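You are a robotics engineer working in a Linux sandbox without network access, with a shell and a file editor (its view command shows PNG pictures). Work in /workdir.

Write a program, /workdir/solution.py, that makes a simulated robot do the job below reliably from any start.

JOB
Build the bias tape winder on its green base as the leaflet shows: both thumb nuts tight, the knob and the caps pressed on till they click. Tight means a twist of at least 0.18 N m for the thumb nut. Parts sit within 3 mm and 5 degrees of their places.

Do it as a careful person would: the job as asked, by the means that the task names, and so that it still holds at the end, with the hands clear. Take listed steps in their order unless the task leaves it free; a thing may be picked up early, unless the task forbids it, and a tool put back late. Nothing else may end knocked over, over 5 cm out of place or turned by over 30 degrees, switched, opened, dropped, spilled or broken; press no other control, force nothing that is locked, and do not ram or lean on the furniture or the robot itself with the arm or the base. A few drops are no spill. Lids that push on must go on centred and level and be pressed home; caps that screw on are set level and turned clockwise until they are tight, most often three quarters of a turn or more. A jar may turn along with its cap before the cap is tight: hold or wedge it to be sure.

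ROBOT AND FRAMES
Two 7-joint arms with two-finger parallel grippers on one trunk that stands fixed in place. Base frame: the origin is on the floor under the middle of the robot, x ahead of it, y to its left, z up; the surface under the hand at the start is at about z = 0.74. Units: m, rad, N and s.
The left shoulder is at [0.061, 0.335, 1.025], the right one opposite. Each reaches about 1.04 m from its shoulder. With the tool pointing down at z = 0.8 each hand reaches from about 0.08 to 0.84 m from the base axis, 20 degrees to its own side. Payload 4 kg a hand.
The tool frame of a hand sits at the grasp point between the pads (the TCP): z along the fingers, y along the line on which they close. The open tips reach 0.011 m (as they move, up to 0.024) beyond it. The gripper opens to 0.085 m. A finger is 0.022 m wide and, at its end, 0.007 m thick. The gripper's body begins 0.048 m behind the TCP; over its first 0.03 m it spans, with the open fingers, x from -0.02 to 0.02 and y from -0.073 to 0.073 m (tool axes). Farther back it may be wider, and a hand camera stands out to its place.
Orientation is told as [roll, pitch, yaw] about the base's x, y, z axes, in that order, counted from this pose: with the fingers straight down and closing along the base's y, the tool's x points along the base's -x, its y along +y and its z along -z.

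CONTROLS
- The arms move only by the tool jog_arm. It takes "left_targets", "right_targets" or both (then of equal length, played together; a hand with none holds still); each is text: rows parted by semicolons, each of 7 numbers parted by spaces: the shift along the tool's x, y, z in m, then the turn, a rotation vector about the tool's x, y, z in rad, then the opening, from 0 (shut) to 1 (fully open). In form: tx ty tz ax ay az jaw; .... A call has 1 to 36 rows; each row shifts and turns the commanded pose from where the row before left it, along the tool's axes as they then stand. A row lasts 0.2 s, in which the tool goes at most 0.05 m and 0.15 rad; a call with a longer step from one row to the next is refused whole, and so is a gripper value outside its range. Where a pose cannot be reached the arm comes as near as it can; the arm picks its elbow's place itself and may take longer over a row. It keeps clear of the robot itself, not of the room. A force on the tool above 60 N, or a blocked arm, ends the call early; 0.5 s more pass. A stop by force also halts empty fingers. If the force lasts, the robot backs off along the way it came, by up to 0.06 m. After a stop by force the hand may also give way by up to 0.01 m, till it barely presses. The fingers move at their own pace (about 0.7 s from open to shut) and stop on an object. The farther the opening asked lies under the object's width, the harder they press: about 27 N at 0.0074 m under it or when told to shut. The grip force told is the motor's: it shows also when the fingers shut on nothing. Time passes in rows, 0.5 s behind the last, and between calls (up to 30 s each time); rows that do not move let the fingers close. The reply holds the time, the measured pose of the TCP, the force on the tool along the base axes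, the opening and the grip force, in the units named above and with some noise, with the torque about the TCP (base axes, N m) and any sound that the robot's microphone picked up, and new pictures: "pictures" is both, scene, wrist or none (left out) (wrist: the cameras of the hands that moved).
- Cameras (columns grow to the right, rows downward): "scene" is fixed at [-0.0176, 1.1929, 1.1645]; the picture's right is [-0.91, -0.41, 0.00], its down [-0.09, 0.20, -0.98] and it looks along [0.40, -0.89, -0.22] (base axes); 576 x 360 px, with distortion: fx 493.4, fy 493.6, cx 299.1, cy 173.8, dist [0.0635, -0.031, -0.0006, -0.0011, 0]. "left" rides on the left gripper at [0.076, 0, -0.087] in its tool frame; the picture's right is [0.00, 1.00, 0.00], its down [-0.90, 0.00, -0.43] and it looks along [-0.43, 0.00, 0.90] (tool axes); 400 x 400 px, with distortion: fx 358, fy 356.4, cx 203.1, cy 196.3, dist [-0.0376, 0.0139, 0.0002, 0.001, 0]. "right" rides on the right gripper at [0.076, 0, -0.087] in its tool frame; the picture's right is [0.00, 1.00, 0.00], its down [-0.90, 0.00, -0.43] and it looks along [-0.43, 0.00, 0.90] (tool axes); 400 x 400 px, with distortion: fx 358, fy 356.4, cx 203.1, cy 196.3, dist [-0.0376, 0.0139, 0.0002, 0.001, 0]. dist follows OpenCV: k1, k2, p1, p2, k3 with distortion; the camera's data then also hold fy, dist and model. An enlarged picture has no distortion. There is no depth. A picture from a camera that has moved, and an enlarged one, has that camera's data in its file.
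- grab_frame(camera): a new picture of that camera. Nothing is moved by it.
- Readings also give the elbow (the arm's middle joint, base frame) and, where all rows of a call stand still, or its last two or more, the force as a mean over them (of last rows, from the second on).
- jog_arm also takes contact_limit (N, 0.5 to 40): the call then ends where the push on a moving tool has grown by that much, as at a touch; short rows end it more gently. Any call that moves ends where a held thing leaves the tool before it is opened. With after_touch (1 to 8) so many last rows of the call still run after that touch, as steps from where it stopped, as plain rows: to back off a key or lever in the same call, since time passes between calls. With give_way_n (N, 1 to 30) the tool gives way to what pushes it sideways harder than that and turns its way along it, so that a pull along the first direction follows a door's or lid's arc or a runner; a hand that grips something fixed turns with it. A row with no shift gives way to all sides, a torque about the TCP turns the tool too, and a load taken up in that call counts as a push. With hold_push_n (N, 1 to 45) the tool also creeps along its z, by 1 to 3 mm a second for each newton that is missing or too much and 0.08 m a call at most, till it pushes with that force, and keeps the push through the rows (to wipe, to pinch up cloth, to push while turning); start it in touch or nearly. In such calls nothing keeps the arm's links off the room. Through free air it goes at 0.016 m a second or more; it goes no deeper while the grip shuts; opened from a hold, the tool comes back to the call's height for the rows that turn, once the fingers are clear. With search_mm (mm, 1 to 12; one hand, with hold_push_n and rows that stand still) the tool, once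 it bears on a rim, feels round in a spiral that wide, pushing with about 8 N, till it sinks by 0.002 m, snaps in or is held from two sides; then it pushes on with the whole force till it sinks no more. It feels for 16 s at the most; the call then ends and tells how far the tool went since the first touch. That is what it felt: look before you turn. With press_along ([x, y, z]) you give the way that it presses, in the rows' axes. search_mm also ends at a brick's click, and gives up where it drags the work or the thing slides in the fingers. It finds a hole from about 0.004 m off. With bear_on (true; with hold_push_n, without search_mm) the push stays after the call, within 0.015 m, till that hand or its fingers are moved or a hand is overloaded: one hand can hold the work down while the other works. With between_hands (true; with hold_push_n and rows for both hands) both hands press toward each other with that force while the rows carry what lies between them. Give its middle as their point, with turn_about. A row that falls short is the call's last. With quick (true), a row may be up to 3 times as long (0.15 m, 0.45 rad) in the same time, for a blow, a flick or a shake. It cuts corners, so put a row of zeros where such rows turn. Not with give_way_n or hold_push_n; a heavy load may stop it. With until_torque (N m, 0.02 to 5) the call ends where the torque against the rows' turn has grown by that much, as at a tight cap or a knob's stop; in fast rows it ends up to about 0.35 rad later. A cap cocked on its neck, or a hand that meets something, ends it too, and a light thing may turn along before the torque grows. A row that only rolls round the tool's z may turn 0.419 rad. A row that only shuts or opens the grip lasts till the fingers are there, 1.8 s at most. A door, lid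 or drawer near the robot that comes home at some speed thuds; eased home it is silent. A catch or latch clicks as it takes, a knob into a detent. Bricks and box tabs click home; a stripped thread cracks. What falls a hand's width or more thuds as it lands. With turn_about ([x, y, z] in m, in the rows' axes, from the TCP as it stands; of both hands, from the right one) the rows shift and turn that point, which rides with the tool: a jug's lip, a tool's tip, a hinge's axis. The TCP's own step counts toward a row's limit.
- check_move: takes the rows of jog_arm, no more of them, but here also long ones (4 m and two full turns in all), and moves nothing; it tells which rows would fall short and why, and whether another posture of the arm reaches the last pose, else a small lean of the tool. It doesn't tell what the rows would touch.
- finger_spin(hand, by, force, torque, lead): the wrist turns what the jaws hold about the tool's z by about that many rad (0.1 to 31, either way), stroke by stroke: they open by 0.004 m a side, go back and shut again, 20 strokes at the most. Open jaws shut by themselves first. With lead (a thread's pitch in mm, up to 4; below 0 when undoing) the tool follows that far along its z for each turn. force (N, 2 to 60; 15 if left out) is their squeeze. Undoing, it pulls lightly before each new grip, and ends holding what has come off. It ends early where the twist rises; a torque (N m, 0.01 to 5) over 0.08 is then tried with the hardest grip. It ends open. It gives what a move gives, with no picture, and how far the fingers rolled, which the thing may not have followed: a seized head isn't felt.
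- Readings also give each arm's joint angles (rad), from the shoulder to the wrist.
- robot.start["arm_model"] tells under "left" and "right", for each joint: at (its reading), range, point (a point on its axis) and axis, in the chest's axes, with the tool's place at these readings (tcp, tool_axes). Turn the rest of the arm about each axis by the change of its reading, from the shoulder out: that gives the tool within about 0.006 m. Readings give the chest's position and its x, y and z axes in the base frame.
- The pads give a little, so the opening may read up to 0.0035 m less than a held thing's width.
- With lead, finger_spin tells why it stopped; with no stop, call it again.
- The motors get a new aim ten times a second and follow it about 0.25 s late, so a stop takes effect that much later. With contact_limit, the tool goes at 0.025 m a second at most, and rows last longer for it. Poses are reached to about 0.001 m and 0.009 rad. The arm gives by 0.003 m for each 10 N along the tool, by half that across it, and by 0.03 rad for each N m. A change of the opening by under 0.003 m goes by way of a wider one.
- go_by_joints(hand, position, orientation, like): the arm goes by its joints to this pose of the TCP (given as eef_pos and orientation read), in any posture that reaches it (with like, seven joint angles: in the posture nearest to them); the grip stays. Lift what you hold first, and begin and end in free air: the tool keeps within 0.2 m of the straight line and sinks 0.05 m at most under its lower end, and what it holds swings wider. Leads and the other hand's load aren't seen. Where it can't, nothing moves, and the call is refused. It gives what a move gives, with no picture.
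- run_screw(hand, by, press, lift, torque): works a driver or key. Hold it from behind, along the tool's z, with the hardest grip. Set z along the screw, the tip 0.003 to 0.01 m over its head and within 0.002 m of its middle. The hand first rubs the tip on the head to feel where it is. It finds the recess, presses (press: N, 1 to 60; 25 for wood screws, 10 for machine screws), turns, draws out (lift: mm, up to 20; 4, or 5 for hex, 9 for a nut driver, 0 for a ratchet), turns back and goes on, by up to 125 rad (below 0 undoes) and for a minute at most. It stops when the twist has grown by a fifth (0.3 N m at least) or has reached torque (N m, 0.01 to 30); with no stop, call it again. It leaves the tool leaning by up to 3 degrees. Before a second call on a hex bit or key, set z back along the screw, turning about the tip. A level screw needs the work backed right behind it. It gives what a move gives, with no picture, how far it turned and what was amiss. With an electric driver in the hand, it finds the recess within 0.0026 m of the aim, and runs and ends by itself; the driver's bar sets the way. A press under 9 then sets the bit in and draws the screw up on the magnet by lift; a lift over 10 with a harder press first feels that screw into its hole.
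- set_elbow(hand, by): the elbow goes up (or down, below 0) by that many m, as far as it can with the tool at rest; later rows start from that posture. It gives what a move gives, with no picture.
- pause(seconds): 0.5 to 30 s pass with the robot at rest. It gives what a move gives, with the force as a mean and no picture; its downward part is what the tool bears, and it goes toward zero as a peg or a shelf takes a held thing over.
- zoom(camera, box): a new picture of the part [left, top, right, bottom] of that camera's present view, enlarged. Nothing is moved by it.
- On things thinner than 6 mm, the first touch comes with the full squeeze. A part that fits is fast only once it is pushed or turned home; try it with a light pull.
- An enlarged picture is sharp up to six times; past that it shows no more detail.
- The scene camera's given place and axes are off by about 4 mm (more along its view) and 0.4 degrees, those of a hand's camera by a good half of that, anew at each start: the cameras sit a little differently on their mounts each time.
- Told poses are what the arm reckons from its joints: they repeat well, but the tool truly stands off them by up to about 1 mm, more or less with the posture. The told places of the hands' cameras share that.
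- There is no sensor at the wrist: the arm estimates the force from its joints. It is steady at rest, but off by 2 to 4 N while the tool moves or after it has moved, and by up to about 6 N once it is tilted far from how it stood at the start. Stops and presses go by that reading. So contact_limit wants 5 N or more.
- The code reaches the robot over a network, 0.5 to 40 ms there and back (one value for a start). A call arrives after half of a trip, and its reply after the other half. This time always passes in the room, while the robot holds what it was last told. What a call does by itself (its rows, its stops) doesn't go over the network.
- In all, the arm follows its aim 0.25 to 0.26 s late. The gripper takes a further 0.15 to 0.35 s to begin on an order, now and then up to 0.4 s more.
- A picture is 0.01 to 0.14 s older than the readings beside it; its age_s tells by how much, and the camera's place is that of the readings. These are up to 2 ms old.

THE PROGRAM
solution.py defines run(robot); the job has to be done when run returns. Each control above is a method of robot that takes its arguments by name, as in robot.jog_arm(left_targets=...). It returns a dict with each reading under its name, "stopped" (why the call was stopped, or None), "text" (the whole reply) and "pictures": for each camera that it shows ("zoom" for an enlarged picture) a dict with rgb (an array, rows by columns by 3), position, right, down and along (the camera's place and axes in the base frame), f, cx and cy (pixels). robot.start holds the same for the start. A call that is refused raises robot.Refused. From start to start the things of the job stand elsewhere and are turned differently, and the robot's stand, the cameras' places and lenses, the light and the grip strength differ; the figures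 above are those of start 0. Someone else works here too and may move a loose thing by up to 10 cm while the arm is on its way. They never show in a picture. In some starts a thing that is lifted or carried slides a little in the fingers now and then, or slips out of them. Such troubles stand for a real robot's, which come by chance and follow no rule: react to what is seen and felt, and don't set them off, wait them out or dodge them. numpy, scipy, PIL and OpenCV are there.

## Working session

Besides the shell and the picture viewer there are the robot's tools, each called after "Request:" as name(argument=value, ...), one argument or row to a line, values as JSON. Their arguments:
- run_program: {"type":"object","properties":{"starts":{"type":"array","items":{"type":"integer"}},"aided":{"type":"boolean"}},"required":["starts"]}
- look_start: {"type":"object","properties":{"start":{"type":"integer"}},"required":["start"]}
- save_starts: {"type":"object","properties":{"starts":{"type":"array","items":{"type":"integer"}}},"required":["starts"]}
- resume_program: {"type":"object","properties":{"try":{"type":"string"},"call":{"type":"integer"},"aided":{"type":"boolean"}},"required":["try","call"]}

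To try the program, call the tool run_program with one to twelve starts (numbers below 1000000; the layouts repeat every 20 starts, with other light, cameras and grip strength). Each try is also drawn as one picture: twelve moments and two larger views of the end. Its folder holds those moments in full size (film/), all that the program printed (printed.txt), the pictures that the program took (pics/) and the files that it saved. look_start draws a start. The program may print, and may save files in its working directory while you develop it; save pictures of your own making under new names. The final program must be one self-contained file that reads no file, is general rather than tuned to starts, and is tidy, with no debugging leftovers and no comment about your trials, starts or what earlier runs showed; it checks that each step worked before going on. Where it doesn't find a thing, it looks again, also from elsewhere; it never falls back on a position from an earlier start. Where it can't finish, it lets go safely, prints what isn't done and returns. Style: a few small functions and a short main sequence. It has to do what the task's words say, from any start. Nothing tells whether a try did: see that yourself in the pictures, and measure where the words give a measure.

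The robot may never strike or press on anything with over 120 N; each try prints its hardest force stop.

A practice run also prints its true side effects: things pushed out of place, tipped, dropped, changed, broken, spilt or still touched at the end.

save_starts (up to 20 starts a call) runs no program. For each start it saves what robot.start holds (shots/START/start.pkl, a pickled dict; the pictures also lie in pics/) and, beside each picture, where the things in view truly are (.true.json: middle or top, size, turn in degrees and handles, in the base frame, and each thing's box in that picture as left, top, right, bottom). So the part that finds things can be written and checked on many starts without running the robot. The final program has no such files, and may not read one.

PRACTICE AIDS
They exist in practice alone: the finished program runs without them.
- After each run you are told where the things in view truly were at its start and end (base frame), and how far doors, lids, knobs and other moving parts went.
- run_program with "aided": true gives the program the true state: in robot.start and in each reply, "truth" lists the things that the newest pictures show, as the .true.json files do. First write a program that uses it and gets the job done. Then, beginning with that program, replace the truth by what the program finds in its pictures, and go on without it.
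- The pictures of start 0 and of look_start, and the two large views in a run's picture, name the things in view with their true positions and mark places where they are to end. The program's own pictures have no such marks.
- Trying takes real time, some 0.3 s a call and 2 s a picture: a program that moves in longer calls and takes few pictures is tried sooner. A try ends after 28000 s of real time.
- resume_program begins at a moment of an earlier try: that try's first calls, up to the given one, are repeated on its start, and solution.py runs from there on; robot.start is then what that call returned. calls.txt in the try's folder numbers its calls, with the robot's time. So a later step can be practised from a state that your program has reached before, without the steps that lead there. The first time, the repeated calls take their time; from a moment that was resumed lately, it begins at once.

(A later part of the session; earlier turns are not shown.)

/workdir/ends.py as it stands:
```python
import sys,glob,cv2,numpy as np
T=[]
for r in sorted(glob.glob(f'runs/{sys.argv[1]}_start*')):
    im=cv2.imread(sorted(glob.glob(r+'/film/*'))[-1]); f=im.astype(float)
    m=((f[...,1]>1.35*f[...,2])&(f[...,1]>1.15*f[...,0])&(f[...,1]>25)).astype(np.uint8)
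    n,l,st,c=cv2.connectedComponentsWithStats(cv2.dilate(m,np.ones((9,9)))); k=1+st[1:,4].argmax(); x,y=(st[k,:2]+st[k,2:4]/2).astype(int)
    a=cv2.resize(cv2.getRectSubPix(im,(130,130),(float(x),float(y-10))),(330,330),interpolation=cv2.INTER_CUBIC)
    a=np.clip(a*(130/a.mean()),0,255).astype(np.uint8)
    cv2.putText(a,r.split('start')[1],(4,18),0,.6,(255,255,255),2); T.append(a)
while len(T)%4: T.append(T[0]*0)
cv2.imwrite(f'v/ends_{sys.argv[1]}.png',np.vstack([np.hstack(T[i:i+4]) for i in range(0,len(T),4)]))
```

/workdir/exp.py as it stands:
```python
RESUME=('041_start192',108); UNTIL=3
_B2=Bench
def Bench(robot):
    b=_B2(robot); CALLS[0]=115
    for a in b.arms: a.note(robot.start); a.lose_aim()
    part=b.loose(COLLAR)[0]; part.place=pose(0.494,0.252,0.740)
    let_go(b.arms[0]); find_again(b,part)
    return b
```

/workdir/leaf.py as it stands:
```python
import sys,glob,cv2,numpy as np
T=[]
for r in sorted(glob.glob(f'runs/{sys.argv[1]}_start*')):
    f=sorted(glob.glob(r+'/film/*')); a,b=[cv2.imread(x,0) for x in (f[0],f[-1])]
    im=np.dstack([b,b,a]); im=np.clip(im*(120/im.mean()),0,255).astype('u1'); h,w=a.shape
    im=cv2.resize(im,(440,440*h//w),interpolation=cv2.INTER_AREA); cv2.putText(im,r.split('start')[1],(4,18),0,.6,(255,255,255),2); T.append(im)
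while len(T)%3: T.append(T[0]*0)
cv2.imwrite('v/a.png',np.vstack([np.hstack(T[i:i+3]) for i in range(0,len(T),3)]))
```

Request:
resume_program(
  try="041_start192",
  call=115,
)

```text
start 192: the program ran to its end; ended at 691 s after 174 calls; force stops 0; side effects: none; picture: runs/043_start192/film.png
truly, at the start (base frame, m): thrust collar middle [0.586, 0.396, 0.745], turned 1.0 degrees; thrust collar middle [0.679, 0.35, 0.745], turned 98.0 degrees; thrust collar middle [0.4, 0.275, 0.745], turned -142.0 degrees; large gear middle [0.596, 0.299, 0.762], turned -93.0 degrees; idler gear middle [0.399, 0.145, 0.751], turned 31.0 degrees; small gear middle [0.689, 0.432, 0.762], turned -2.0 degrees; bridge pillar middle [0.706, 0.225, 0.756], turned -31.0 degrees; bridge pillar middle [0.704, 0.097, 0.756], turned 165.0 degrees; bridge plate middle [0.652, 0.06, 0.744], turned -90.0 degrees; crank arm middle [0.588, 0.097, 0.756], turned 112.0 degrees; lower reel flange middle [0.553, -0.195, 0.748], turned 177.0 degrees; reel core middle [0.554, -0.348, 0.752], turned 143.0 degrees; upper reel flange middle [0.702, -0.2, 0.748], turned 27.0 degrees; guide roller middle [0.712, -0.006, 0.756], turned -145.0 degrees; thumb nut middle [0.393, 0.022, 0.748], turned -128.0 degrees; thumb nut middle [0.396, 0.327, 0.748], turned -52.0 degrees
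truly, at the end (base frame, m): thrust collar middle [0.517, 0.057, 0.759], turned 4.0 degrees; thrust collar middle [0.517, 0.133, 0.759], turned 70.0 degrees; thrust collar middle [0.517, 0.005, 0.759], turned 167.0 degrees; large gear middle [0.596, 0.299, 0.762], turned -93.0 degrees; idler gear middle [0.399, 0.145, 0.751], turned 31.0 degrees; small gear middle [0.689, 0.432, 0.762], turned -2.0 degrees; bridge pillar middle [0.706, 0.225, 0.756], turned -31.0 degrees; bridge pillar middle [0.704, 0.097, 0.756], turned 165.0 degrees; bridge plate middle [0.652, 0.06, 0.744], turned -90.0 degrees; crank arm middle [0.588, 0.097, 0.756], turned 112.0 degrees; lower reel flange middle [0.553, -0.195, 0.748], turned 177.0 degrees; reel core middle [0.554, -0.348, 0.752], turned 143.0 degrees; upper reel flange middle [0.702, -0.2, 0.748], turned 27.0 degrees; guide roller middle [0.712, -0.006, 0.756], turned -145.0 degrees; thumb nut middle [0.393, 0.022, 0.748], turned -128.0 degrees; thumb nut middle [0.396, 0.327, 0.748], turned -52.0 degrees
```

```bash
cd /workdir; cut -c1-170 runs/043_start192/trace.txt; : > exp.py; cp -r src src_v9; cat src/p*.py > solution.py; python -c "import ast;ast.parse(open('solution.py').read())"; python -c "import solution"; wc -l solution.py; cat src/p0_head.py; python ends.py 041
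```

```text
 129  280.5   locate 0 thrust collar from [494. 252. 745.] at [501. 214. 699.] tilt 70 agr [0.   0.   0.67]
 144  318.9   locate 4 thrust collar from [521. 120. 750.] at [516. 134. 745.] tilt 0 agr [0. 0. 0.]
 156  347.9   locate 7 thrust collar from [513. 141. 799.] at [517. 135. 741.] tilt 0 agr [0. 0. 0.]
 168  379.2   locate 10 thrust collar from [453. 109. 750.] at [462.  95. 765.] tilt 91 agr [0.07 0.2  0.6 ]
 183  418.5   locate 14 thrust collar from [716. 225. 745.] at [708. 230. 729.] tilt 90 agr [0.22 0.23 0.06]
 195  446.7   locate 17 thrust collar from [570. 121. 750.] at [569. 105. 748.] tilt 90 agr [0.31 0.14 0.6 ]
 207  480.7   locate 20 thrust collar from [569. 134. 804.] at [577. 123. 746.] tilt 0 agr [0.46 0.23 0.4 ]
 222  519.1   locate 24 thrust collar from [552. 141. 804.] at [555. 131. 812.] tilt 86 agr [0.2  0.03 0.5 ]
 234  549.3   locate 27 thrust collar from [579. 125. 750.] at [590. 114. 737.] tilt 99 agr [0.58 0.7  0.58]
 246  578.1   locate 30 thrust collar from [531. 205. 750.] at [518. 221. 758.] tilt 91 agr [0.12 0.08 0.26]
 261  618.1   locate 34 thrust collar from [713.  99. 745.] at [706. 103. 756.] tilt 90 agr [0.32 0.07 0.17]
 275  648.6   locate 37 thrust collar from [513.  -0. 750.] at [517.   4. 759.] tilt 0 agr [0.72 0.75 0.75]
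 275  648.6 ===== 2 thrust collar real 467
 275  648.6   state
 275  648.6   plan right 2.56 leans [0.4 0.4] drop 27 at [516.7   4.3 754.5  -0.   -0.    0. ] to [60.1  0.   0.   0.   0.  90. ]
 279  666.3   fit 40 inspect r agr 0.74 d [ 0.4 -0.2 -0.2  0.2  0.   0.4]
 283  673.3   fit 41 check_hold r agr 0.51 d [-0.3  0.3 -0.8  0.   6.4 -1. ]
 286  687.4   sunk short 0.84 F [-1.2, 4.5, 2.7] gap 19.60 24.60
 289  690.6   fit 42 inspect r agr 0.71 d [ 0.4 -0.   0.6  0.1  0.   0.2]
 289  690.6 mounted thrust collar [60.5  0.1  0.7 -0.   0.  90.3]
1646 solution.py
"""Builds the bias tape winder on its green base, in the order of the leaflet.

Every part has a small shape model. Fitting its edges to the hand cameras' pictures tells
where it lies, how it sits in the fingers and whether it has gone to its place.
Poses are 4 x 4 matrices. Lengths are in m, except in the shape tables, which are in mm.
"""
import re
from dataclasses import dataclass
from functools import cache, cached_property
from itertools import islice, product

import cv2
import numpy as np
from numpy.linalg import inv, norm
from scipy.spatial.transform import Rotation

MM = 0.001
TURN = 2 * np.pi
TABLE_Z = 0.74
BASE_Z = TABLE_Z + 0.014


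class Trouble(Exception):
    """A step did not work out."""


class Lost(Exception):
    """A part is not where it was thought to be."""


# ---------------------------------------------------------------- poses

def pose(x=0.0, y=0.0, z=0.0, roll=0.0, pitch=0.0, yaw=0.0):
    matrix = np.eye(4)
    matrix[:3, :3] = Rotation.from_euler("xyz", [roll, pitch, yaw]).as_matrix()
    matrix[:3, 3] = x, y, z
    return matrix


def apply(matrix, points):
    return np.asarray(points, float) @ matrix[:3, :3].T + matrix[:3, 3]


def nudged(matrix, shift=(0, 0, 0), turn=(0, 0, 0)):
    """The pose shifted, and turned about its own origin, both along the outer axes."""
    result = matrix.copy()
    result[:3, :3] = Rotation.from_rotvec(turn).as_matrix() @ matrix[:3, :3]
    result[:3, 3] += shift
    return result


def raised(matrix, by):
    return nudged(matrix, (0, 0, by))


def at_height(matrix, z):
    return raised(matrix, z - matrix[2, 3])


def yaw_of(matrix):
    return np.arctan2(matrix[1, 0], matrix[0, 0])


def tilt_of(matrix):
    return np.arccos(np.clip(matrix[2, 2], -1, 1))


def turn_of(matrix):
    return Rotation.from_matrix(matrix[:3, :3]).as_rotvec()


def apart(a, b):
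    return norm(a[:3, 3] - b[:3, 3])


def wrapped(angle, period=TURN):
    return (angle + period / 2) % period - period / 2


def unit(vectors):
    return vectors / (norm(vectors, axis=-1, keepdims=True) + 1e-12)
```

View /workdir/v/ends_041.png

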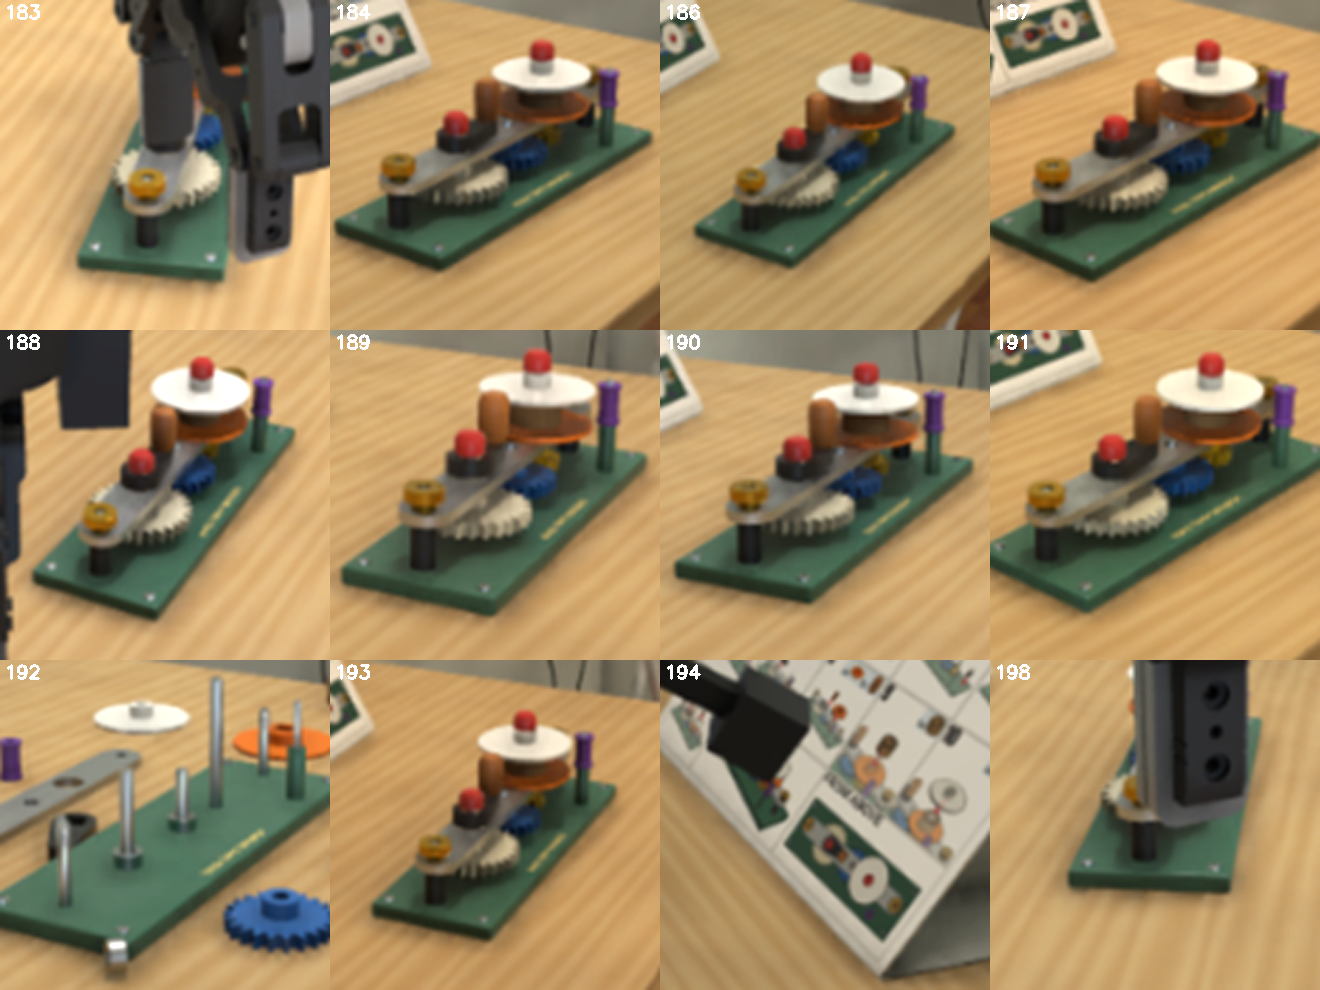

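Request:
run_program(
  starts=[195,196,197,199,200,201,202,203,204,205,206,212],
)

```text
start 195: the program ran to its end; ended at 1046 s after 461 calls; force stops 0; side effects: none; picture: runs/044_start195/film.png
truly, at the start (base frame, m): thrust collar middle [0.368, -0.012, 0.745], turned 93.0 degrees; thrust collar middle [0.434, 0.406, 0.745], turned -165.0 degrees; thrust collar middle [0.515, 0.42, 0.745], turned 129.0 degrees; large gear middle [0.425, 0.29, 0.762], turned -118.0 degrees; idler gear middle [0.551, 0.313, 0.751], turned 169.0 degrees; small gear middle [0.353, 0.091, 0.762], turned -66.0 degrees; bridge pillar middle [0.556, -0.004, 0.756], turned -119.0 degrees; bridge pillar middle [0.627, 0.321, 0.756], turned -34.0 degrees; bridge plate middle [0.619, 0.051, 0.744], turned -94.0 degrees; crank arm middle [0.471, -0.212, 0.756], turned 153.0 degrees; lower reel flange middle [0.351, -0.197, 0.748], turned -125.0 degrees; reel core middle [0.434, -0.332, 0.752], turned 12.0 degrees; upper reel flange middle [0.627, -0.187, 0.748], turned -93.0 degrees; guide roller middle [0.361, -0.343, 0.756], turned -142.0 degrees; thumb nut middle [0.307, 0.178, 0.748], turned 178.0 degrees; thumb nut middle [0.553, 0.223, 0.748], turned 76.0 degrees
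truly, at the end (base frame, m): thrust collar middle [0.467, -0.045, 0.759], turned 135.0 degrees; thrust collar middle [0.467, 0.007, 0.759], turned 82.0 degrees; large gear middle [0.467, 0.083, 0.787], turned -179.0 degrees; idler gear middle [0.467, 0.007, 0.775], turned 123.0 degrees; small gear middle [0.467, -0.045, 0.786], turned -90.0 degrees; bridge pillar middle [0.467, -0.127, 0.77], turned 152.0 degrees; bridge pillar middle [0.467, 0.158, 0.77], turned -52.0 degrees; bridge plate middle [0.467, 0.016, 0.791], turned -90.0 degrees; crank arm middle [0.468, 0.064, 0.813], turned -89.0 degrees; lower reel flange middle [0.468, -0.046, 0.805], turned -90.0 degrees; reel core middle [0.467, -0.045, 0.813], turned 41.0 degrees; upper reel flange middle [0.467, -0.045, 0.834], turned -78.0 degrees; guide roller middle [0.423, -0.092, 0.81], turned -68.0 degrees; thumb nut middle [0.467, -0.127, 0.803], turned 113.0 degrees; thumb nut middle [0.467, 0.158, 0.803], turned 32.0 degrees; crank knob middle [0.468, 0.038, 0.827], turned 108.0 degrees
the thrust collar is not where it was; looking for it
the winder is built

start 196: the program ran to its end; ended at 1042 s after 441 calls; force stops 0; side effects: none; picture: runs/044_start196/film.png
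truly, at the start (base frame, m): thrust collar middle [0.748, 0.376, 0.745], turned 124.0 degrees; thrust collar middle [0.744, 0.49, 0.745], turned -65.0 degrees; thrust collar middle [0.599, 0.331, 0.745], turned -27.0 degrees; large gear middle [0.553, 0.428, 0.762], turned -94.0 degrees; idler gear middle [0.828, 0.424, 0.751], turned 34.0 degrees; small gear middle [0.494, 0.336, 0.762], turned 92.0 degrees; bridge pillar middle [0.46, 0.476, 0.756], turned 17.0 degrees; bridge pillar middle [0.445, 0.526, 0.756], turned 172.0 degrees; bridge plate middle [0.711, 0.175, 0.744], turned -75.0 degrees; crank arm middle [0.415, 0.333, 0.756], turned -74.0 degrees; lower reel flange middle [0.469, -0.172, 0.748], turned 136.0 degrees; reel core middle [0.437, 0.047, 0.752], turned 84.0 degrees; upper reel flange middle [0.723, -0.102, 0.748], turned -90.0 degrees; guide roller middle [0.537, -0.303, 0.756], turned 61.0 degrees; thumb nut middle [0.45, 0.246, 0.748], turned 112.0 degrees; thumb nut middle [0.429, 0.113, 0.748], turned -158.0 degrees
truly, at the end (base frame, m): thrust collar middle [0.567, 0.055, 0.759], turned 81.0 degrees; thrust collar middle [0.567, 0.107, 0.759], turned -109.0 degrees; thrust collar middle [0.567, 0.183, 0.759], turned -44.0 degrees; large gear middle [0.567, 0.183, 0.787], turned -89.0 degrees; idler gear middle [0.567, 0.107, 0.775], turned -25.0 degrees; small gear middle [0.567, 0.055, 0.786], turned 91.0 degrees; bridge pillar middle [0.567, 0.258, 0.77], turned -15.0 degrees; bridge pillar middle [0.567, -0.027, 0.77], turned 100.0 degrees; bridge plate middle [0.566, 0.116, 0.791], turned -90.0 degrees; crank arm middle [0.567, 0.164, 0.813], turned -89.0 degrees; lower reel flange middle [0.567, 0.055, 0.805], turned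 -179.0 degrees; reel core middle [0.567, 0.055, 0.813], turned 86.0 degrees; upper reel flange middle [0.567, 0.055, 0.834], turned -75.0 degrees; guide roller middle [0.523, 0.008, 0.81], turned 75.0 degrees; thumb nut middle [0.567, 0.258, 0.803], turned 103.0 degrees; thumb nut middle [0.567, -0.027, 0.803], turned -107.0 degrees
the winder is built

start 197: the program ran to its end; ended at 1029 s after 444 calls; force stops 0; side effects: none; picture: runs/044_start197/film.png
truly, at the start (base frame, m): thrust collar middle [0.348, 0.288, 0.745], turned -135.0 degrees; thrust collar middle [0.536, 0.169, 0.745], turned 130.0 degrees; thrust collar middle [0.585, 0.221, 0.745], turned -154.0 degrees; large gear middle [0.45, 0.26, 0.762], turned -80.0 degrees; idler gear middle [0.682, 0.26, 0.751], turned -150.0 degrees; small gear middle [0.545, 0.296, 0.762], turned 10.0 degrees; bridge pillar middle [0.658, 0.08, 0.756], turned -89.0 degrees; bridge pillar middle [0.711, 0.391, 0.756], turned 68.0 degrees; bridge plate middle [0.585, -0.04, 0.744], turned -98.0 degrees; crank arm middle [0.345, 0.014, 0.756], turned 101.0 degrees; lower reel flange middle [0.347, -0.334, 0.748], turned -107.0 degrees; reel core middle [0.678, -0.342, 0.752], turned 71.0 degrees; upper reel flange middle [0.548, -0.297, 0.748], turned 0.0 degrees; guide roller middle [0.351, -0.163, 0.756], turned -27.0 degrees; thumb nut middle [0.315, 0.119, 0.748], turned 122.0 degrees; thumb nut middle [0.319, 0.184, 0.748], turned 91.0 degrees
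truly, at the end (base frame, m): thrust collar middle [0.467, -0.095, 0.759], turned 148.0 degrees; thrust collar middle [0.467, 0.033, 0.759], turned 115.0 degrees; thrust collar middle [0.467, -0.043, 0.759], turned 177.0 degrees; large gear middle [0.467, 0.033, 0.787], turned -89.0 degrees; idler gear middle [0.467, -0.043, 0.775], turned 172.0 degrees; small gear middle [0.467, -0.095, 0.786], turned 0.0 degrees; bridge pillar middle [0.467, -0.177, 0.77], turned -77.0 degrees; bridge plate middle [0.466, -0.035, 0.791], turned -90.0 degrees; crank arm middle [0.467, 0.014, 0.813], turned -89.0 degrees; lower reel flange middle [0.467, -0.095, 0.805], turned -90.0 degrees; reel core middle [0.467, -0.096, 0.813], turned 101.0 degrees; upper reel flange middle [0.467, -0.095, 0.834], turned 30.0 degrees; guide roller middle [0.423, -0.142, 0.81], turned -4.0 degrees; thumb nut middle [0.467, 0.108, 0.803], turned 104.0 degrees; thumb nut middle [0.467, -0.177, 0.803], turned 21.0 degrees; crank knob middle [0.468, -0.012, 0.827], turned 125.0 degrees
the winder is built

start 199: the program ran to its end; ended at 1012 s after 439 calls; force stops 0; side effects: none; picture: runs/044_start199/film.png
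truly, at the start (base frame, m): thrust collar middle [0.725, 0.227, 0.745], turned 176.0 degrees; thrust collar middle [0.497, 0.185, 0.745], turned 103.0 degrees; thrust collar middle [0.378, 0.367, 0.745], turned -53.0 degrees; large gear middle [0.411, 0.211, 0.762], turned 90.0 degrees; idler gear middle [0.306, 0.28, 0.751], turned 94.0 degrees; small gear middle [0.615, 0.273, 0.762], turned 93.0 degrees; bridge pillar middle [0.372, 0.066, 0.756], turned 64.0 degrees; bridge pillar middle [0.53, 0.267, 0.756], turned 119.0 degrees; bridge plate middle [0.601, 0.016, 0.744], turned -110.0 degrees; crank arm middle [0.353, -0.004, 0.756], turned -139.0 degrees; lower reel flange middle [0.423, -0.287, 0.748], turned -78.0 degrees; reel core middle [0.383, -0.421, 0.752], turned 32.0 degrees; upper reel flange middle [0.626, -0.32, 0.748], turned -100.0 degrees; guide roller middle [0.331, -0.106, 0.756], turned 38.0 degrees; thumb nut middle [0.503, 0.321, 0.748], turned -101.0 degrees; thumb nut middle [0.315, 0.146, 0.748], turned 64.0 degrees
truly, at the end (base frame, m): thrust collar middle [0.467, -0.043, 0.759], turned 132.0 degrees; thrust collar middle [0.467, 0.033, 0.759], turned 90.0 degrees; thrust collar middle [0.467, -0.095, 0.759], turned -108.0 degrees; large gear middle [0.467, 0.033, 0.787], turned 91.0 degrees; idler gear middle [0.467, -0.043, 0.775], turned 57.0 degrees; small gear middle [0.467, -0.095, 0.786], turned 91.0 degrees; bridge pillar middle [0.467, 0.108, 0.77], turned 105.0 degrees; bridge plate middle [0.467, -0.034, 0.791], turned -90.0 degrees; crank arm middle [0.468, 0.014, 0.813], turned -89.0 degrees; lower reel flange middle [0.468, -0.095, 0.805], turned -89.0 degrees; reel core middle [0.467, -0.094, 0.813], turned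 72.0 degrees; upper reel flange middle [0.467, -0.095, 0.834], turned -71.0 degrees; guide roller middle [0.423, -0.142, 0.81], turned 24.0 degrees; thumb nut middle [0.467, 0.108, 0.803], turned -161.0 degrees; crank knob middle [0.468, -0.012, 0.827], turned 122.0 degrees; axle cap middle [0.467, 0.033, 0.819], turned -132.0 degrees
the winder is built

start 200: the program ran to its end; ended at 1104 s after 463 calls; force stops 0; side effects: none; picture: runs/044_start200/film.png
truly, at the start (base frame, m): thrust collar middle [0.398, 0.368, 0.745], turned -70.0 degrees; thrust collar middle [0.737, 0.205, 0.745], turned -124.0 degrees; thrust collar middle [0.36, 0.06, 0.745], turned -48.0 degrees; large gear middle [0.463, 0.217, 0.762], turned 104.0 degrees; idler gear middle [0.637, 0.156, 0.751], turned 45.0 degrees; small gear middle [0.337, 0.358, 0.762], turned -146.0 degrees; bridge pillar middle [0.343, 0.264, 0.756], turned 44.0 degrees; bridge pillar middle [0.549, 0.171, 0.756], turned -128.0 degrees; bridge plate middle [0.613, -0.08, 0.744], turned 61.0 degrees; crank arm middle [0.353, -0.031, 0.756], turned 52.0 degrees; lower reel flange middle [0.663, -0.414, 0.748], turned -167.0 degrees; reel core middle [0.611, -0.294, 0.752], turned -103.0 degrees; upper reel flange middle [0.463, -0.312, 0.748], turned 12.0 degrees; guide roller middle [0.379, -0.307, 0.756], turned 17.0 degrees; thumb nut middle [0.322, 0.131, 0.748], turned -155.0 degrees; thumb nut middle [0.336, -0.149, 0.748], turned 147.0 degrees
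truly, at the end (base frame, m): thrust collar middle [0.467, -0.095, 0.759], turned -155.0 degrees; thrust collar middle [0.467, 0.033, 0.759], turned -65.0 degrees; large gear middle [0.467, 0.033, 0.787], turned 92.0 degrees; idler gear middle [0.467, -0.044, 0.775], turned 24.0 degrees; small gear middle [0.467, -0.095, 0.786], turned 92.0 degrees; bridge pillar middle [0.467, -0.177, 0.77], turned -31.0 degrees; bridge pillar middle [0.467, 0.108, 0.77], turned -138.0 degrees; bridge plate middle [0.468, -0.035, 0.791], turned -90.0 degrees; crank arm middle [0.468, 0.014, 0.813], turned -87.0 degrees; lower reel flange middle [0.467, -0.095, 0.805], turned -88.0 degrees; reel core middle [0.467, -0.094, 0.813], turned -74.0 degrees; upper reel flange middle [0.467, -0.095, 0.834], turned 40.0 degrees; guide roller middle [0.423, -0.142, 0.81], turned 47.0 degrees; thumb nut middle [0.467, 0.108, 0.803], turned 159.0 degrees; thumb nut middle [0.467, -0.177, 0.803], turned 149.0 degrees; crank knob middle [0.469, -0.012, 0.827], turned 98.0 degrees
the thrust collar is not where it was; looking for it
the winder is built

start 201: the program ran to its end; ended at 1059 s after 455 calls; force stops 0; side effects: none; picture: runs/044_start201/film.png
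truly, at the start (base frame, m): thrust collar middle [0.571, 0.299, 0.745], turned 136.0 degrees; thrust collar middle [0.532, 0.356, 0.745], turned -104.0 degrees; thrust collar middle [0.511, 0.309, 0.745], turned -58.0 degrees; large gear middle [0.414, 0.181, 0.762], turned 73.0 degrees; idler gear middle [0.564, 0.182, 0.751], turned -3.0 degrees; small gear middle [0.311, 0.221, 0.762], turned 8.0 degrees; bridge pillar middle [0.398, 0.31, 0.756], turned -42.0 degrees; bridge pillar middle [0.647, 0.132, 0.756], turned 133.0 degrees; bridge plate middle [0.605, -0.059, 0.744], turned -90.0 degrees; crank arm middle [0.347, -0.076, 0.756], turned 157.0 degrees; lower reel flange middle [0.375, -0.28, 0.748], turned 24.0 degrees; reel core middle [0.535, -0.349, 0.752], turned -11.0 degrees; upper reel flange middle [0.643, -0.42, 0.748], turned 153.0 degrees; guide roller middle [0.584, -0.325, 0.756], turned -178.0 degrees; thumb nut middle [0.325, 0.03, 0.748], turned -131.0 degrees; thumb nut middle [0.543, 0.101, 0.748], turned -77.0 degrees
truly, at the end (base frame, m): thrust collar middle [0.467, 0.033, 0.759], turned 105.0 degrees; thrust collar middle [0.467, -0.095, 0.759], turned -146.0 degrees; thrust collar middle [0.467, -0.043, 0.759], turned -87.0 degrees; large gear middle [0.467, 0.033, 0.787], turned 90.0 degrees; idler gear middle [0.467, -0.043, 0.775], turned -23.0 degrees; small gear middle [0.467, -0.095, 0.786], turned -2.0 degrees; bridge pillar middle [0.467, -0.177, 0.77], turned -77.0 degrees; bridge pillar middle [0.467, 0.108, 0.77], turned 134.0 degrees; bridge plate middle [0.468, -0.035, 0.791], turned -90.0 degrees; crank arm middle [0.467, 0.014, 0.813], turned -90.0 degrees; lower reel flange middle [0.467, -0.095, 0.805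], turned 88.0 degrees; reel core middle [0.467, -0.095, 0.813], turned 15.0 degrees; upper reel flange middle [0.467, -0.095, 0.834], turned -159.0 degrees; guide roller middle [0.423, -0.142, 0.81], turned 165.0 degrees; thumb nut middle [0.467, 0.108, 0.803], turned -87.0 degrees; thumb nut middle [0.467, -0.177, 0.803], turned -102.0 degrees
a part has slipped out of the right hand; looking for it
the winder is built

start 202: the program ran to its end; ended at 1118 s after 463 calls; force stops 0; side effects: none; picture: runs/044_start202/film.png
truly, at the start (base frame, m): thrust collar middle [0.4, 0.09, 0.745], turned 52.0 degrees; thrust collar middle [0.478, 0.33, 0.745], turned -95.0 degrees; thrust collar middle [0.406, 0.453, 0.745], turned -145.0 degrees; large gear middle [0.613, 0.286, 0.762], turned -160.0 degrees; idler gear middle [0.827, 0.445, 0.751], turned 113.0 degrees; small gear middle [0.448, 0.396, 0.762], turned 11.0 degrees; bridge pillar middle [0.598, 0.43, 0.756], turned 59.0 degrees; bridge pillar middle [0.581, 0.366, 0.756], turned 87.0 degrees; bridge plate middle [0.709, 0.121, 0.744], turned -91.0 degrees; crank arm middle [0.403, 0.249, 0.756], turned 1.0 degrees; lower reel flange middle [0.401, -0.273, 0.748], turned -121.0 degrees; reel core middle [0.539, -0.326, 0.752], turned -95.0 degrees; upper reel flange middle [0.727, -0.193, 0.748], turned -1.0 degrees; guide roller middle [0.632, -0.3, 0.756], turned 52.0 degrees; thumb nut middle [0.447, -0.037, 0.748], turned 83.0 degrees; thumb nut middle [0.521, -0.18, 0.748], turned -165.0 degrees
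truly, at the end (base frame, m): thrust collar middle [0.567, 0.133, 0.759], turned 66.0 degrees; thrust collar middle [0.567, 0.057, 0.759], turned -138.0 degrees; thrust collar middle [0.567, 0.005, 0.759], turned 142.0 degrees; large gear middle [0.567, 0.133, 0.787], turned -179.0 degrees; idler gear middle [0.567, 0.057, 0.775], turned 41.0 degrees; small gear middle [0.567, 0.005, 0.786], turned 1.0 degrees; bridge pillar middle [0.567, -0.077, 0.77], turned 15.0 degrees; bridge pillar middle [0.567, 0.208, 0.77], turned 74.0 degrees; bridge plate middle [0.567, 0.066, 0.791], turned -90.0 degrees; crank arm middle [0.567, 0.114, 0.813], turned -89.0 degrees; lower reel flange middle [0.567, 0.005, 0.805], turned -89.0 degrees; reel core middle [0.567, 0.005, 0.813], turned -60.0 degrees; upper reel flange middle [0.567, 0.005, 0.834], turned 14.0 degrees; guide roller middle [0.523, -0.042, 0.81], turned 82.0 degrees; thumb nut middle [0.567, 0.208, 0.803], turned 98.0 degrees; crank knob middle [0.568, 0.088, 0.827], turned -156.0 degrees
the fingers missed the thrust collar; looking for it
the winder is built

start 203: the program ran to its end; ended at 979 s after 420 calls; force stops 0; side effects: none; picture: runs/044_start203/film.png
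truly, at the start (base frame, m): thrust collar middle [0.473, 0.428, 0.745], turned 169.0 degrees; thrust collar middle [0.382, 0.242, 0.745], turned -126.0 degrees; thrust collar middle [0.741, 0.422, 0.745], turned 162.0 degrees; large gear middle [0.538, 0.313, 0.762], turned -53.0 degrees; idler gear middle [0.684, 0.317, 0.751], turned -89.0 degrees; small gear middle [0.614, 0.466, 0.762], turned 39.0 degrees; bridge pillar middle [0.437, 0.181, 0.756], turned 80.0 degrees; bridge pillar middle [0.365, 0.337, 0.756], turned 95.0 degrees; bridge plate middle [0.688, 0.049, 0.744], turned -80.0 degrees; crank arm middle [0.391, -0.086, 0.756], turned -171.0 degrees; lower reel flange middle [0.431, -0.293, 0.748], turned -150.0 degrees; reel core middle [0.463, -0.185, 0.752], turned -53.0 degrees; upper reel flange middle [0.698, -0.197, 0.748], turned 169.0 degrees; guide roller middle [0.571, -0.233, 0.756], turned 178.0 degrees; thumb nut middle [0.369, 0.294, 0.748], turned 0.0 degrees; thumb nut middle [0.412, 0.033, 0.748], turned -139.0 degrees
truly, at the end (base frame, m): thrust collar middle [0.517, 0.057, 0.759], turned 122.0 degrees; thrust collar middle [0.517, 0.133, 0.759], turned -140.0 degrees; thrust collar middle [0.517, 0.005, 0.759], turned 121.0 degrees; large gear middle [0.517, 0.133, 0.787], turned -88.0 degrees; idler gear middle [0.517, 0.057, 0.775], turned -123.0 degrees; small gear middle [0.517, 0.005, 0.786], turned 0.0 degrees; bridge pillar middle [0.517, 0.208, 0.77], turned -13.0 degrees; bridge pillar middle [0.517, -0.077, 0.77], turned 78.0 degrees; bridge plate middle [0.517, 0.066, 0.791], turned -90.0 degrees; crank arm middle [0.518, 0.114, 0.813], turned -88.0 degrees; lower reel flange middle [0.517, 0.006, 0.805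], turned -90.0 degrees; reel core middle [0.517, 0.005, 0.813], turned -38.0 degrees; upper reel flange middle [0.517, 0.005, 0.834], turned -163.0 degrees; guide roller middle [0.473, -0.042, 0.81], turned -165.0 degrees; thumb nut middle [0.517, -0.077, 0.803], turned -54.0 degrees; thumb nut middle [0.517, 0.208, 0.803], turned 165.0 degrees
the winder is built

start 204: the program ran to its end; ended at 1123 s after 471 calls; force stops 0; side effects: none; picture: runs/044_start204/film.png
truly, at the start (base frame, m): thrust collar middle [0.464, 0.483, 0.745], turned -110.0 degrees; thrust collar middle [0.36, 0.491, 0.745], turned 32.0 degrees; thrust collar middle [0.516, 0.463, 0.745], turned 30.0 degrees; large gear middle [0.493, 0.33, 0.762], turned 88.0 degrees; idler gear middle [0.668, 0.215, 0.751], turned 89.0 degrees; small gear middle [0.407, 0.203, 0.762], turned -109.0 degrees; bridge pillar middle [0.404, 0.274, 0.756], turned 179.0 degrees; bridge pillar middle [0.687, 0.344, 0.756], turned 73.0 degrees; bridge plate middle [0.716, -0.203, 0.744], turned 89.0 degrees; crank arm middle [0.412, 0.027, 0.756], turned 104.0 degrees; lower reel flange middle [0.46, -0.215, 0.748], turned -91.0 degrees; reel core middle [0.653, 0.036, 0.752], turned -167.0 degrees; upper reel flange middle [0.622, -0.235, 0.748], turned -83.0 degrees; guide roller middle [0.466, -0.123, 0.756], turned 30.0 degrees; thumb nut middle [0.364, 0.135, 0.748], turned 26.0 degrees; thumb nut middle [0.359, -0.068, 0.748], turned -35.0 degrees
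truly, at the end (base frame, m): large gear middle [0.517, 0.133, 0.787], turned 90.0 degrees; idler gear middle [0.517, 0.056, 0.775], turned 74.0 degrees; small gear middle [0.517, 0.005, 0.786], turned -91.0 degrees; bridge pillar middle [0.517, -0.077, 0.77], turned 149.0 degrees; bridge pillar middle [0.517, 0.208, 0.77], turned 58.0 degrees; bridge plate middle [0.517, 0.065, 0.791], turned -90.0 degrees; crank arm middle [0.516, 0.114, 0.813], turned -90.0 degrees; lower reel flange middle [0.517, 0.005, 0.805], turned -91.0 degrees; reel core middle [0.517, 0.005, 0.813], turned 179.0 degrees; upper reel flange middle [0.517, 0.005, 0.834], turned -54.0 degrees; guide roller middle [0.473, -0.042, 0.81], turned 120.0 degrees; thumb nut middle [0.517, -0.077, 0.803], turned -28.0 degrees; thumb nut middle [0.517, 0.208, 0.803], turned -23.0 degrees; crank knob middle [0.516, 0.087, 0.827], turned -97.0 degrees; axle cap middle [0.517, 0.005, 0.851], turned 180.0 degrees; axle cap middle [0.517, 0.133, 0.819], turned 70.0 degrees
the fingers missed the thumb nut; looking for it
the winder is built

start 205: the program ran to its end; ended at 1028 s after 441 calls; force stops 0; side effects: none; picture: runs/044_start205/film.png
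truly, at the start (base frame, m): thrust collar middle [0.26, 0.012, 0.745], turned 104.0 degrees; thrust collar middle [0.231, 0.128, 0.745], turned 88.0 degrees; thrust collar middle [0.276, -0.064, 0.745], turned 85.0 degrees; large gear middle [0.367, 0.143, 0.762], turned -105.0 degrees; idler gear middle [0.51, 0.155, 0.751], turned -138.0 degrees; small gear middle [0.626, 0.22, 0.762], turned 161.0 degrees; bridge pillar middle [0.286, 0.104, 0.756], turned 86.0 degrees; bridge pillar middle [0.398, 0.303, 0.756], turned -156.0 degrees; bridge plate middle [0.608, -0.035, 0.744], turned -89.0 degrees; crank arm middle [0.259, -0.144, 0.756], turned -80.0 degrees; lower reel flange middle [0.476, -0.493, 0.748], turned 150.0 degrees; reel core middle [0.465, -0.327, 0.752], turned 162.0 degrees; upper reel flange middle [0.338, -0.336, 0.748], turned 180.0 degrees; guide roller middle [0.31, -0.192, 0.756], turned 25.0 degrees; thumb nut middle [0.332, -0.054, 0.748], turned -98.0 degrees; thumb nut middle [0.518, -0.062, 0.748], turned 151.0 degrees
truly, at the end (base frame, m): thrust collar middle [0.417, -0.145, 0.759], turned 111.0 degrees; large gear middle [0.417, -0.017, 0.787], turned -90.0 degrees; idler gear middle [0.417, -0.093, 0.775], turned -171.0 degrees; small gear middle [0.417, -0.145, 0.786], turned 89.0 degrees; bridge pillar middle [0.417, -0.227, 0.77], turned 154.0 degrees; bridge plate middle [0.416, -0.084, 0.791], turned -90.0 degrees; crank arm middle [0.417, -0.036, 0.813], turned -90.0 degrees; lower reel flange middle [0.417, -0.145, 0.805], turned 179.0 degrees; reel core middle [0.418, -0.145, 0.813], turned 180.0 degrees; upper reel flange middle [0.417, -0.145, 0.834], turned -105.0 degrees; guide roller middle [0.373, -0.192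, 0.81], turned 73.0 degrees; thumb nut middle [0.417, -0.227, 0.803], turned -124.0 degrees; thumb nut middle [0.417, 0.058, 0.803], turned -176.0 degrees; crank knob middle [0.417, -0.062, 0.827], turned -40.0 degrees; axle cap middle [0.417, -0.017, 0.819], turned -96.0 degrees; axle cap middle [0.417, -0.145, 0.851], turned 173.0 degrees
the winder is built

start 206: the program ran to its end; ended at 1094 s after 468 calls; force stops 0; side effects: none; picture: runs/044_start206/film.png
truly, at the start (base frame, m): thrust collar middle [0.493, 0.452, 0.745], turned -18.0 degrees; thrust collar middle [0.436, 0.365, 0.745], turned 143.0 degrees; thrust collar middle [0.374, 0.137, 0.745], turned -171.0 degrees; large gear middle [0.42, 0.22, 0.762], turned 101.0 degrees; idler gear middle [0.647, 0.264, 0.751], turned -102.0 degrees; small gear middle [0.572, 0.37, 0.762], turned -37.0 degrees; bridge pillar middle [0.754, 0.29, 0.756], turned 111.0 degrees; bridge pillar middle [0.512, 0.238, 0.756], turned 52.0 degrees; bridge plate middle [0.648, -0.019, 0.744], turned -87.0 degrees; crank arm middle [0.341, -0.081, 0.756], turned 138.0 degrees; lower reel flange middle [0.476, -0.243, 0.748], turned -92.0 degrees; reel core middle [0.497, -0.341, 0.752], turned 24.0 degrees; upper reel flange middle [0.678, -0.333, 0.748], turned 37.0 degrees; guide roller middle [0.569, -0.203, 0.756], turned 41.0 degrees; thumb nut middle [0.368, 0.423, 0.748], turned -6.0 degrees; thumb nut middle [0.393, 0.083, 0.748], turned -79.0 degrees
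truly, at the end (base frame, m): thrust collar middle [0.517, 0.007, 0.759], turned -63.0 degrees; thrust collar middle [0.517, -0.045, 0.759], turned 97.0 degrees; thrust collar middle [0.517, 0.083, 0.759], turned 177.0 degrees; large gear middle [0.517, 0.083, 0.787], turned 90.0 degrees; idler gear middle [0.517, 0.007, 0.775], turned -138.0 degrees; small gear middle [0.517, -0.045, 0.786], turned -91.0 degrees; bridge pillar middle [0.517, -0.127, 0.77], turned 76.0 degrees; bridge pillar middle [0.517, 0.158, 0.77], turned 39.0 degrees; bridge plate middle [0.517, 0.015, 0.791], turned -90.0 degrees; crank arm middle [0.516, 0.064, 0.813], turned -90.0 degrees; lower reel flange middle [0.517, -0.045, 0.805], turned -91.0 degrees; reel core middle [0.518, -0.045, 0.813], turned 53.0 degrees; upper reel flange middle [0.517, -0.045, 0.834], turned 65.0 degrees; guide roller middle [0.473, -0.092, 0.81], turned 56.0 degrees; thumb nut middle [0.517, -0.127, 0.803], turned -29.0 degrees; thumb nut middle [0.517, 0.158, 0.803], turned -105.0 degrees
a part has slipped out of the right hand; looking for it
the winder is built

start 212: the program ran to its end; ended at 1059 s after 460 calls; force stops 0; side effects: none; picture: runs/044_start212/film.png
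truly, at the start (base frame, m): thrust collar middle [0.586, 0.396, 0.745], turned 1.0 degrees; thrust collar middle [0.679, 0.35, 0.745], turned 98.0 degrees; thrust collar middle [0.4, 0.275, 0.745], turned -142.0 degrees; large gear middle [0.596, 0.299, 0.762], turned -93.0 degrees; idler gear middle [0.399, 0.145, 0.751], turned 31.0 degrees; small gear middle [0.689, 0.432, 0.762], turned -2.0 degrees; bridge pillar middle [0.706, 0.225, 0.756], turned -31.0 degrees; bridge pillar middle [0.704, 0.097, 0.756], turned 165.0 degrees; bridge plate middle [0.652, 0.06, 0.744], turned -90.0 degrees; crank arm middle [0.588, 0.097, 0.756], turned 112.0 degrees; lower reel flange middle [0.553, -0.195, 0.748], turned 177.0 degrees; reel core middle [0.554, -0.348, 0.752], turned 143.0 degrees; upper reel flange middle [0.702, -0.2, 0.748], turned 27.0 degrees; guide roller middle [0.712, -0.006, 0.756], turned -145.0 degrees; thumb nut middle [0.393, 0.022, 0.748], turned -128.0 degrees; thumb nut middle [0.396, 0.327, 0.748], turned -52.0 degrees
truly, at the end (base frame, m): thrust collar middle [0.517, 0.133, 0.759], turned -29.0 degrees; thrust collar middle [0.517, 0.057, 0.759], turned 112.0 degrees; thrust collar middle [0.517, 0.005, 0.759], turned -158.0 degrees; large gear middle [0.517, 0.133, 0.787], turned -89.0 degrees; idler gear middle [0.517, 0.057, 0.775], turned 24.0 degrees; small gear middle [0.517, 0.005, 0.786], turned -88.0 degrees; bridge pillar middle [0.517, 0.208, 0.77], turned -34.0 degrees; bridge pillar middle [0.517, -0.077, 0.77], turned 76.0 degrees; bridge plate middle [0.517, 0.066, 0.791], turned -90.0 degrees; crank arm middle [0.518, 0.114, 0.813], turned -89.0 degrees; lower reel flange middle [0.517, 0.005, 0.805], turned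 -178.0 degrees; reel core middle [0.517, 0.005, 0.813], turned -172.0 degrees; upper reel flange middle [0.517, 0.005, 0.834], turned 55.0 degrees; guide roller middle [0.473, -0.042, 0.81], turned -129.0 degrees; thumb nut middle [0.517, 0.208, 0.803], turned -137.0 degrees; thumb nut middle [0.517, -0.077, 0.803], turned -120.0 degrees
the thrust collar is not where it was; looking for it
the winder is built
```

```bash
cd /workdir; python ends.py 044; python leaf.py 044; ls runs/044_start203 runs/044_start203/film; ls runs/044_start203/pics | tail -5; cat ends.py
```

```text
runs/044_start203:
calls.txt
film
film.png
pics
printed.txt
solution.py

runs/044_start203/film:
00_0s.png
01_26s.png
02_65s.png
03_121s.png
04_171s.png
05_219s.png
06_316s.png
07_402s.png
08_567s.png
09_702s.png
10_915s.png
11_979s.png
449_zoom.png
453_zoom.json
453_zoom.png
459_zoom.json
459_zoom.png
import sys,glob,cv2,numpy as np
T=[]
for r in sorted(glob.glob(f'runs/{sys.argv[1]}_start*')):
    im=cv2.imread(sorted(glob.glob(r+'/film/*'))[-1]); f=im.astype(float)
    m=((f[...,1]>1.35*f[...,2])&(f[...,1]>1.15*f[...,0])&(f[...,1]>25)).astype(np.uint8)
    n,l,st,c=cv2.connectedComponentsWithStats(cv2.dilate(m,np.ones((9,9)))); k=1+st[1:,4].argmax(); x,y=(st[k,:2]+st[k,2:4]/2).astype(int)
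    a=cv2.resize(cv2.getRectSubPix(im,(130,130),(float(x),float(y-10))),(330,330),interpolation=cv2.INTER_CUBIC)
    a=np.clip(a*(130/a.mean()),0,255).astype(np.uint8)
    cv2.putText(a,r.split('start')[1],(4,18),0,.6,(255,255,255),2); T.append(a)
while len(T)%4: T.append(T[0]*0)
cv2.imwrite(f'v/ends_{sys.argv[1]}.png',np.vstack([np.hstack(T[i:i+4]) for i in range(0,len(T),4)]))
```

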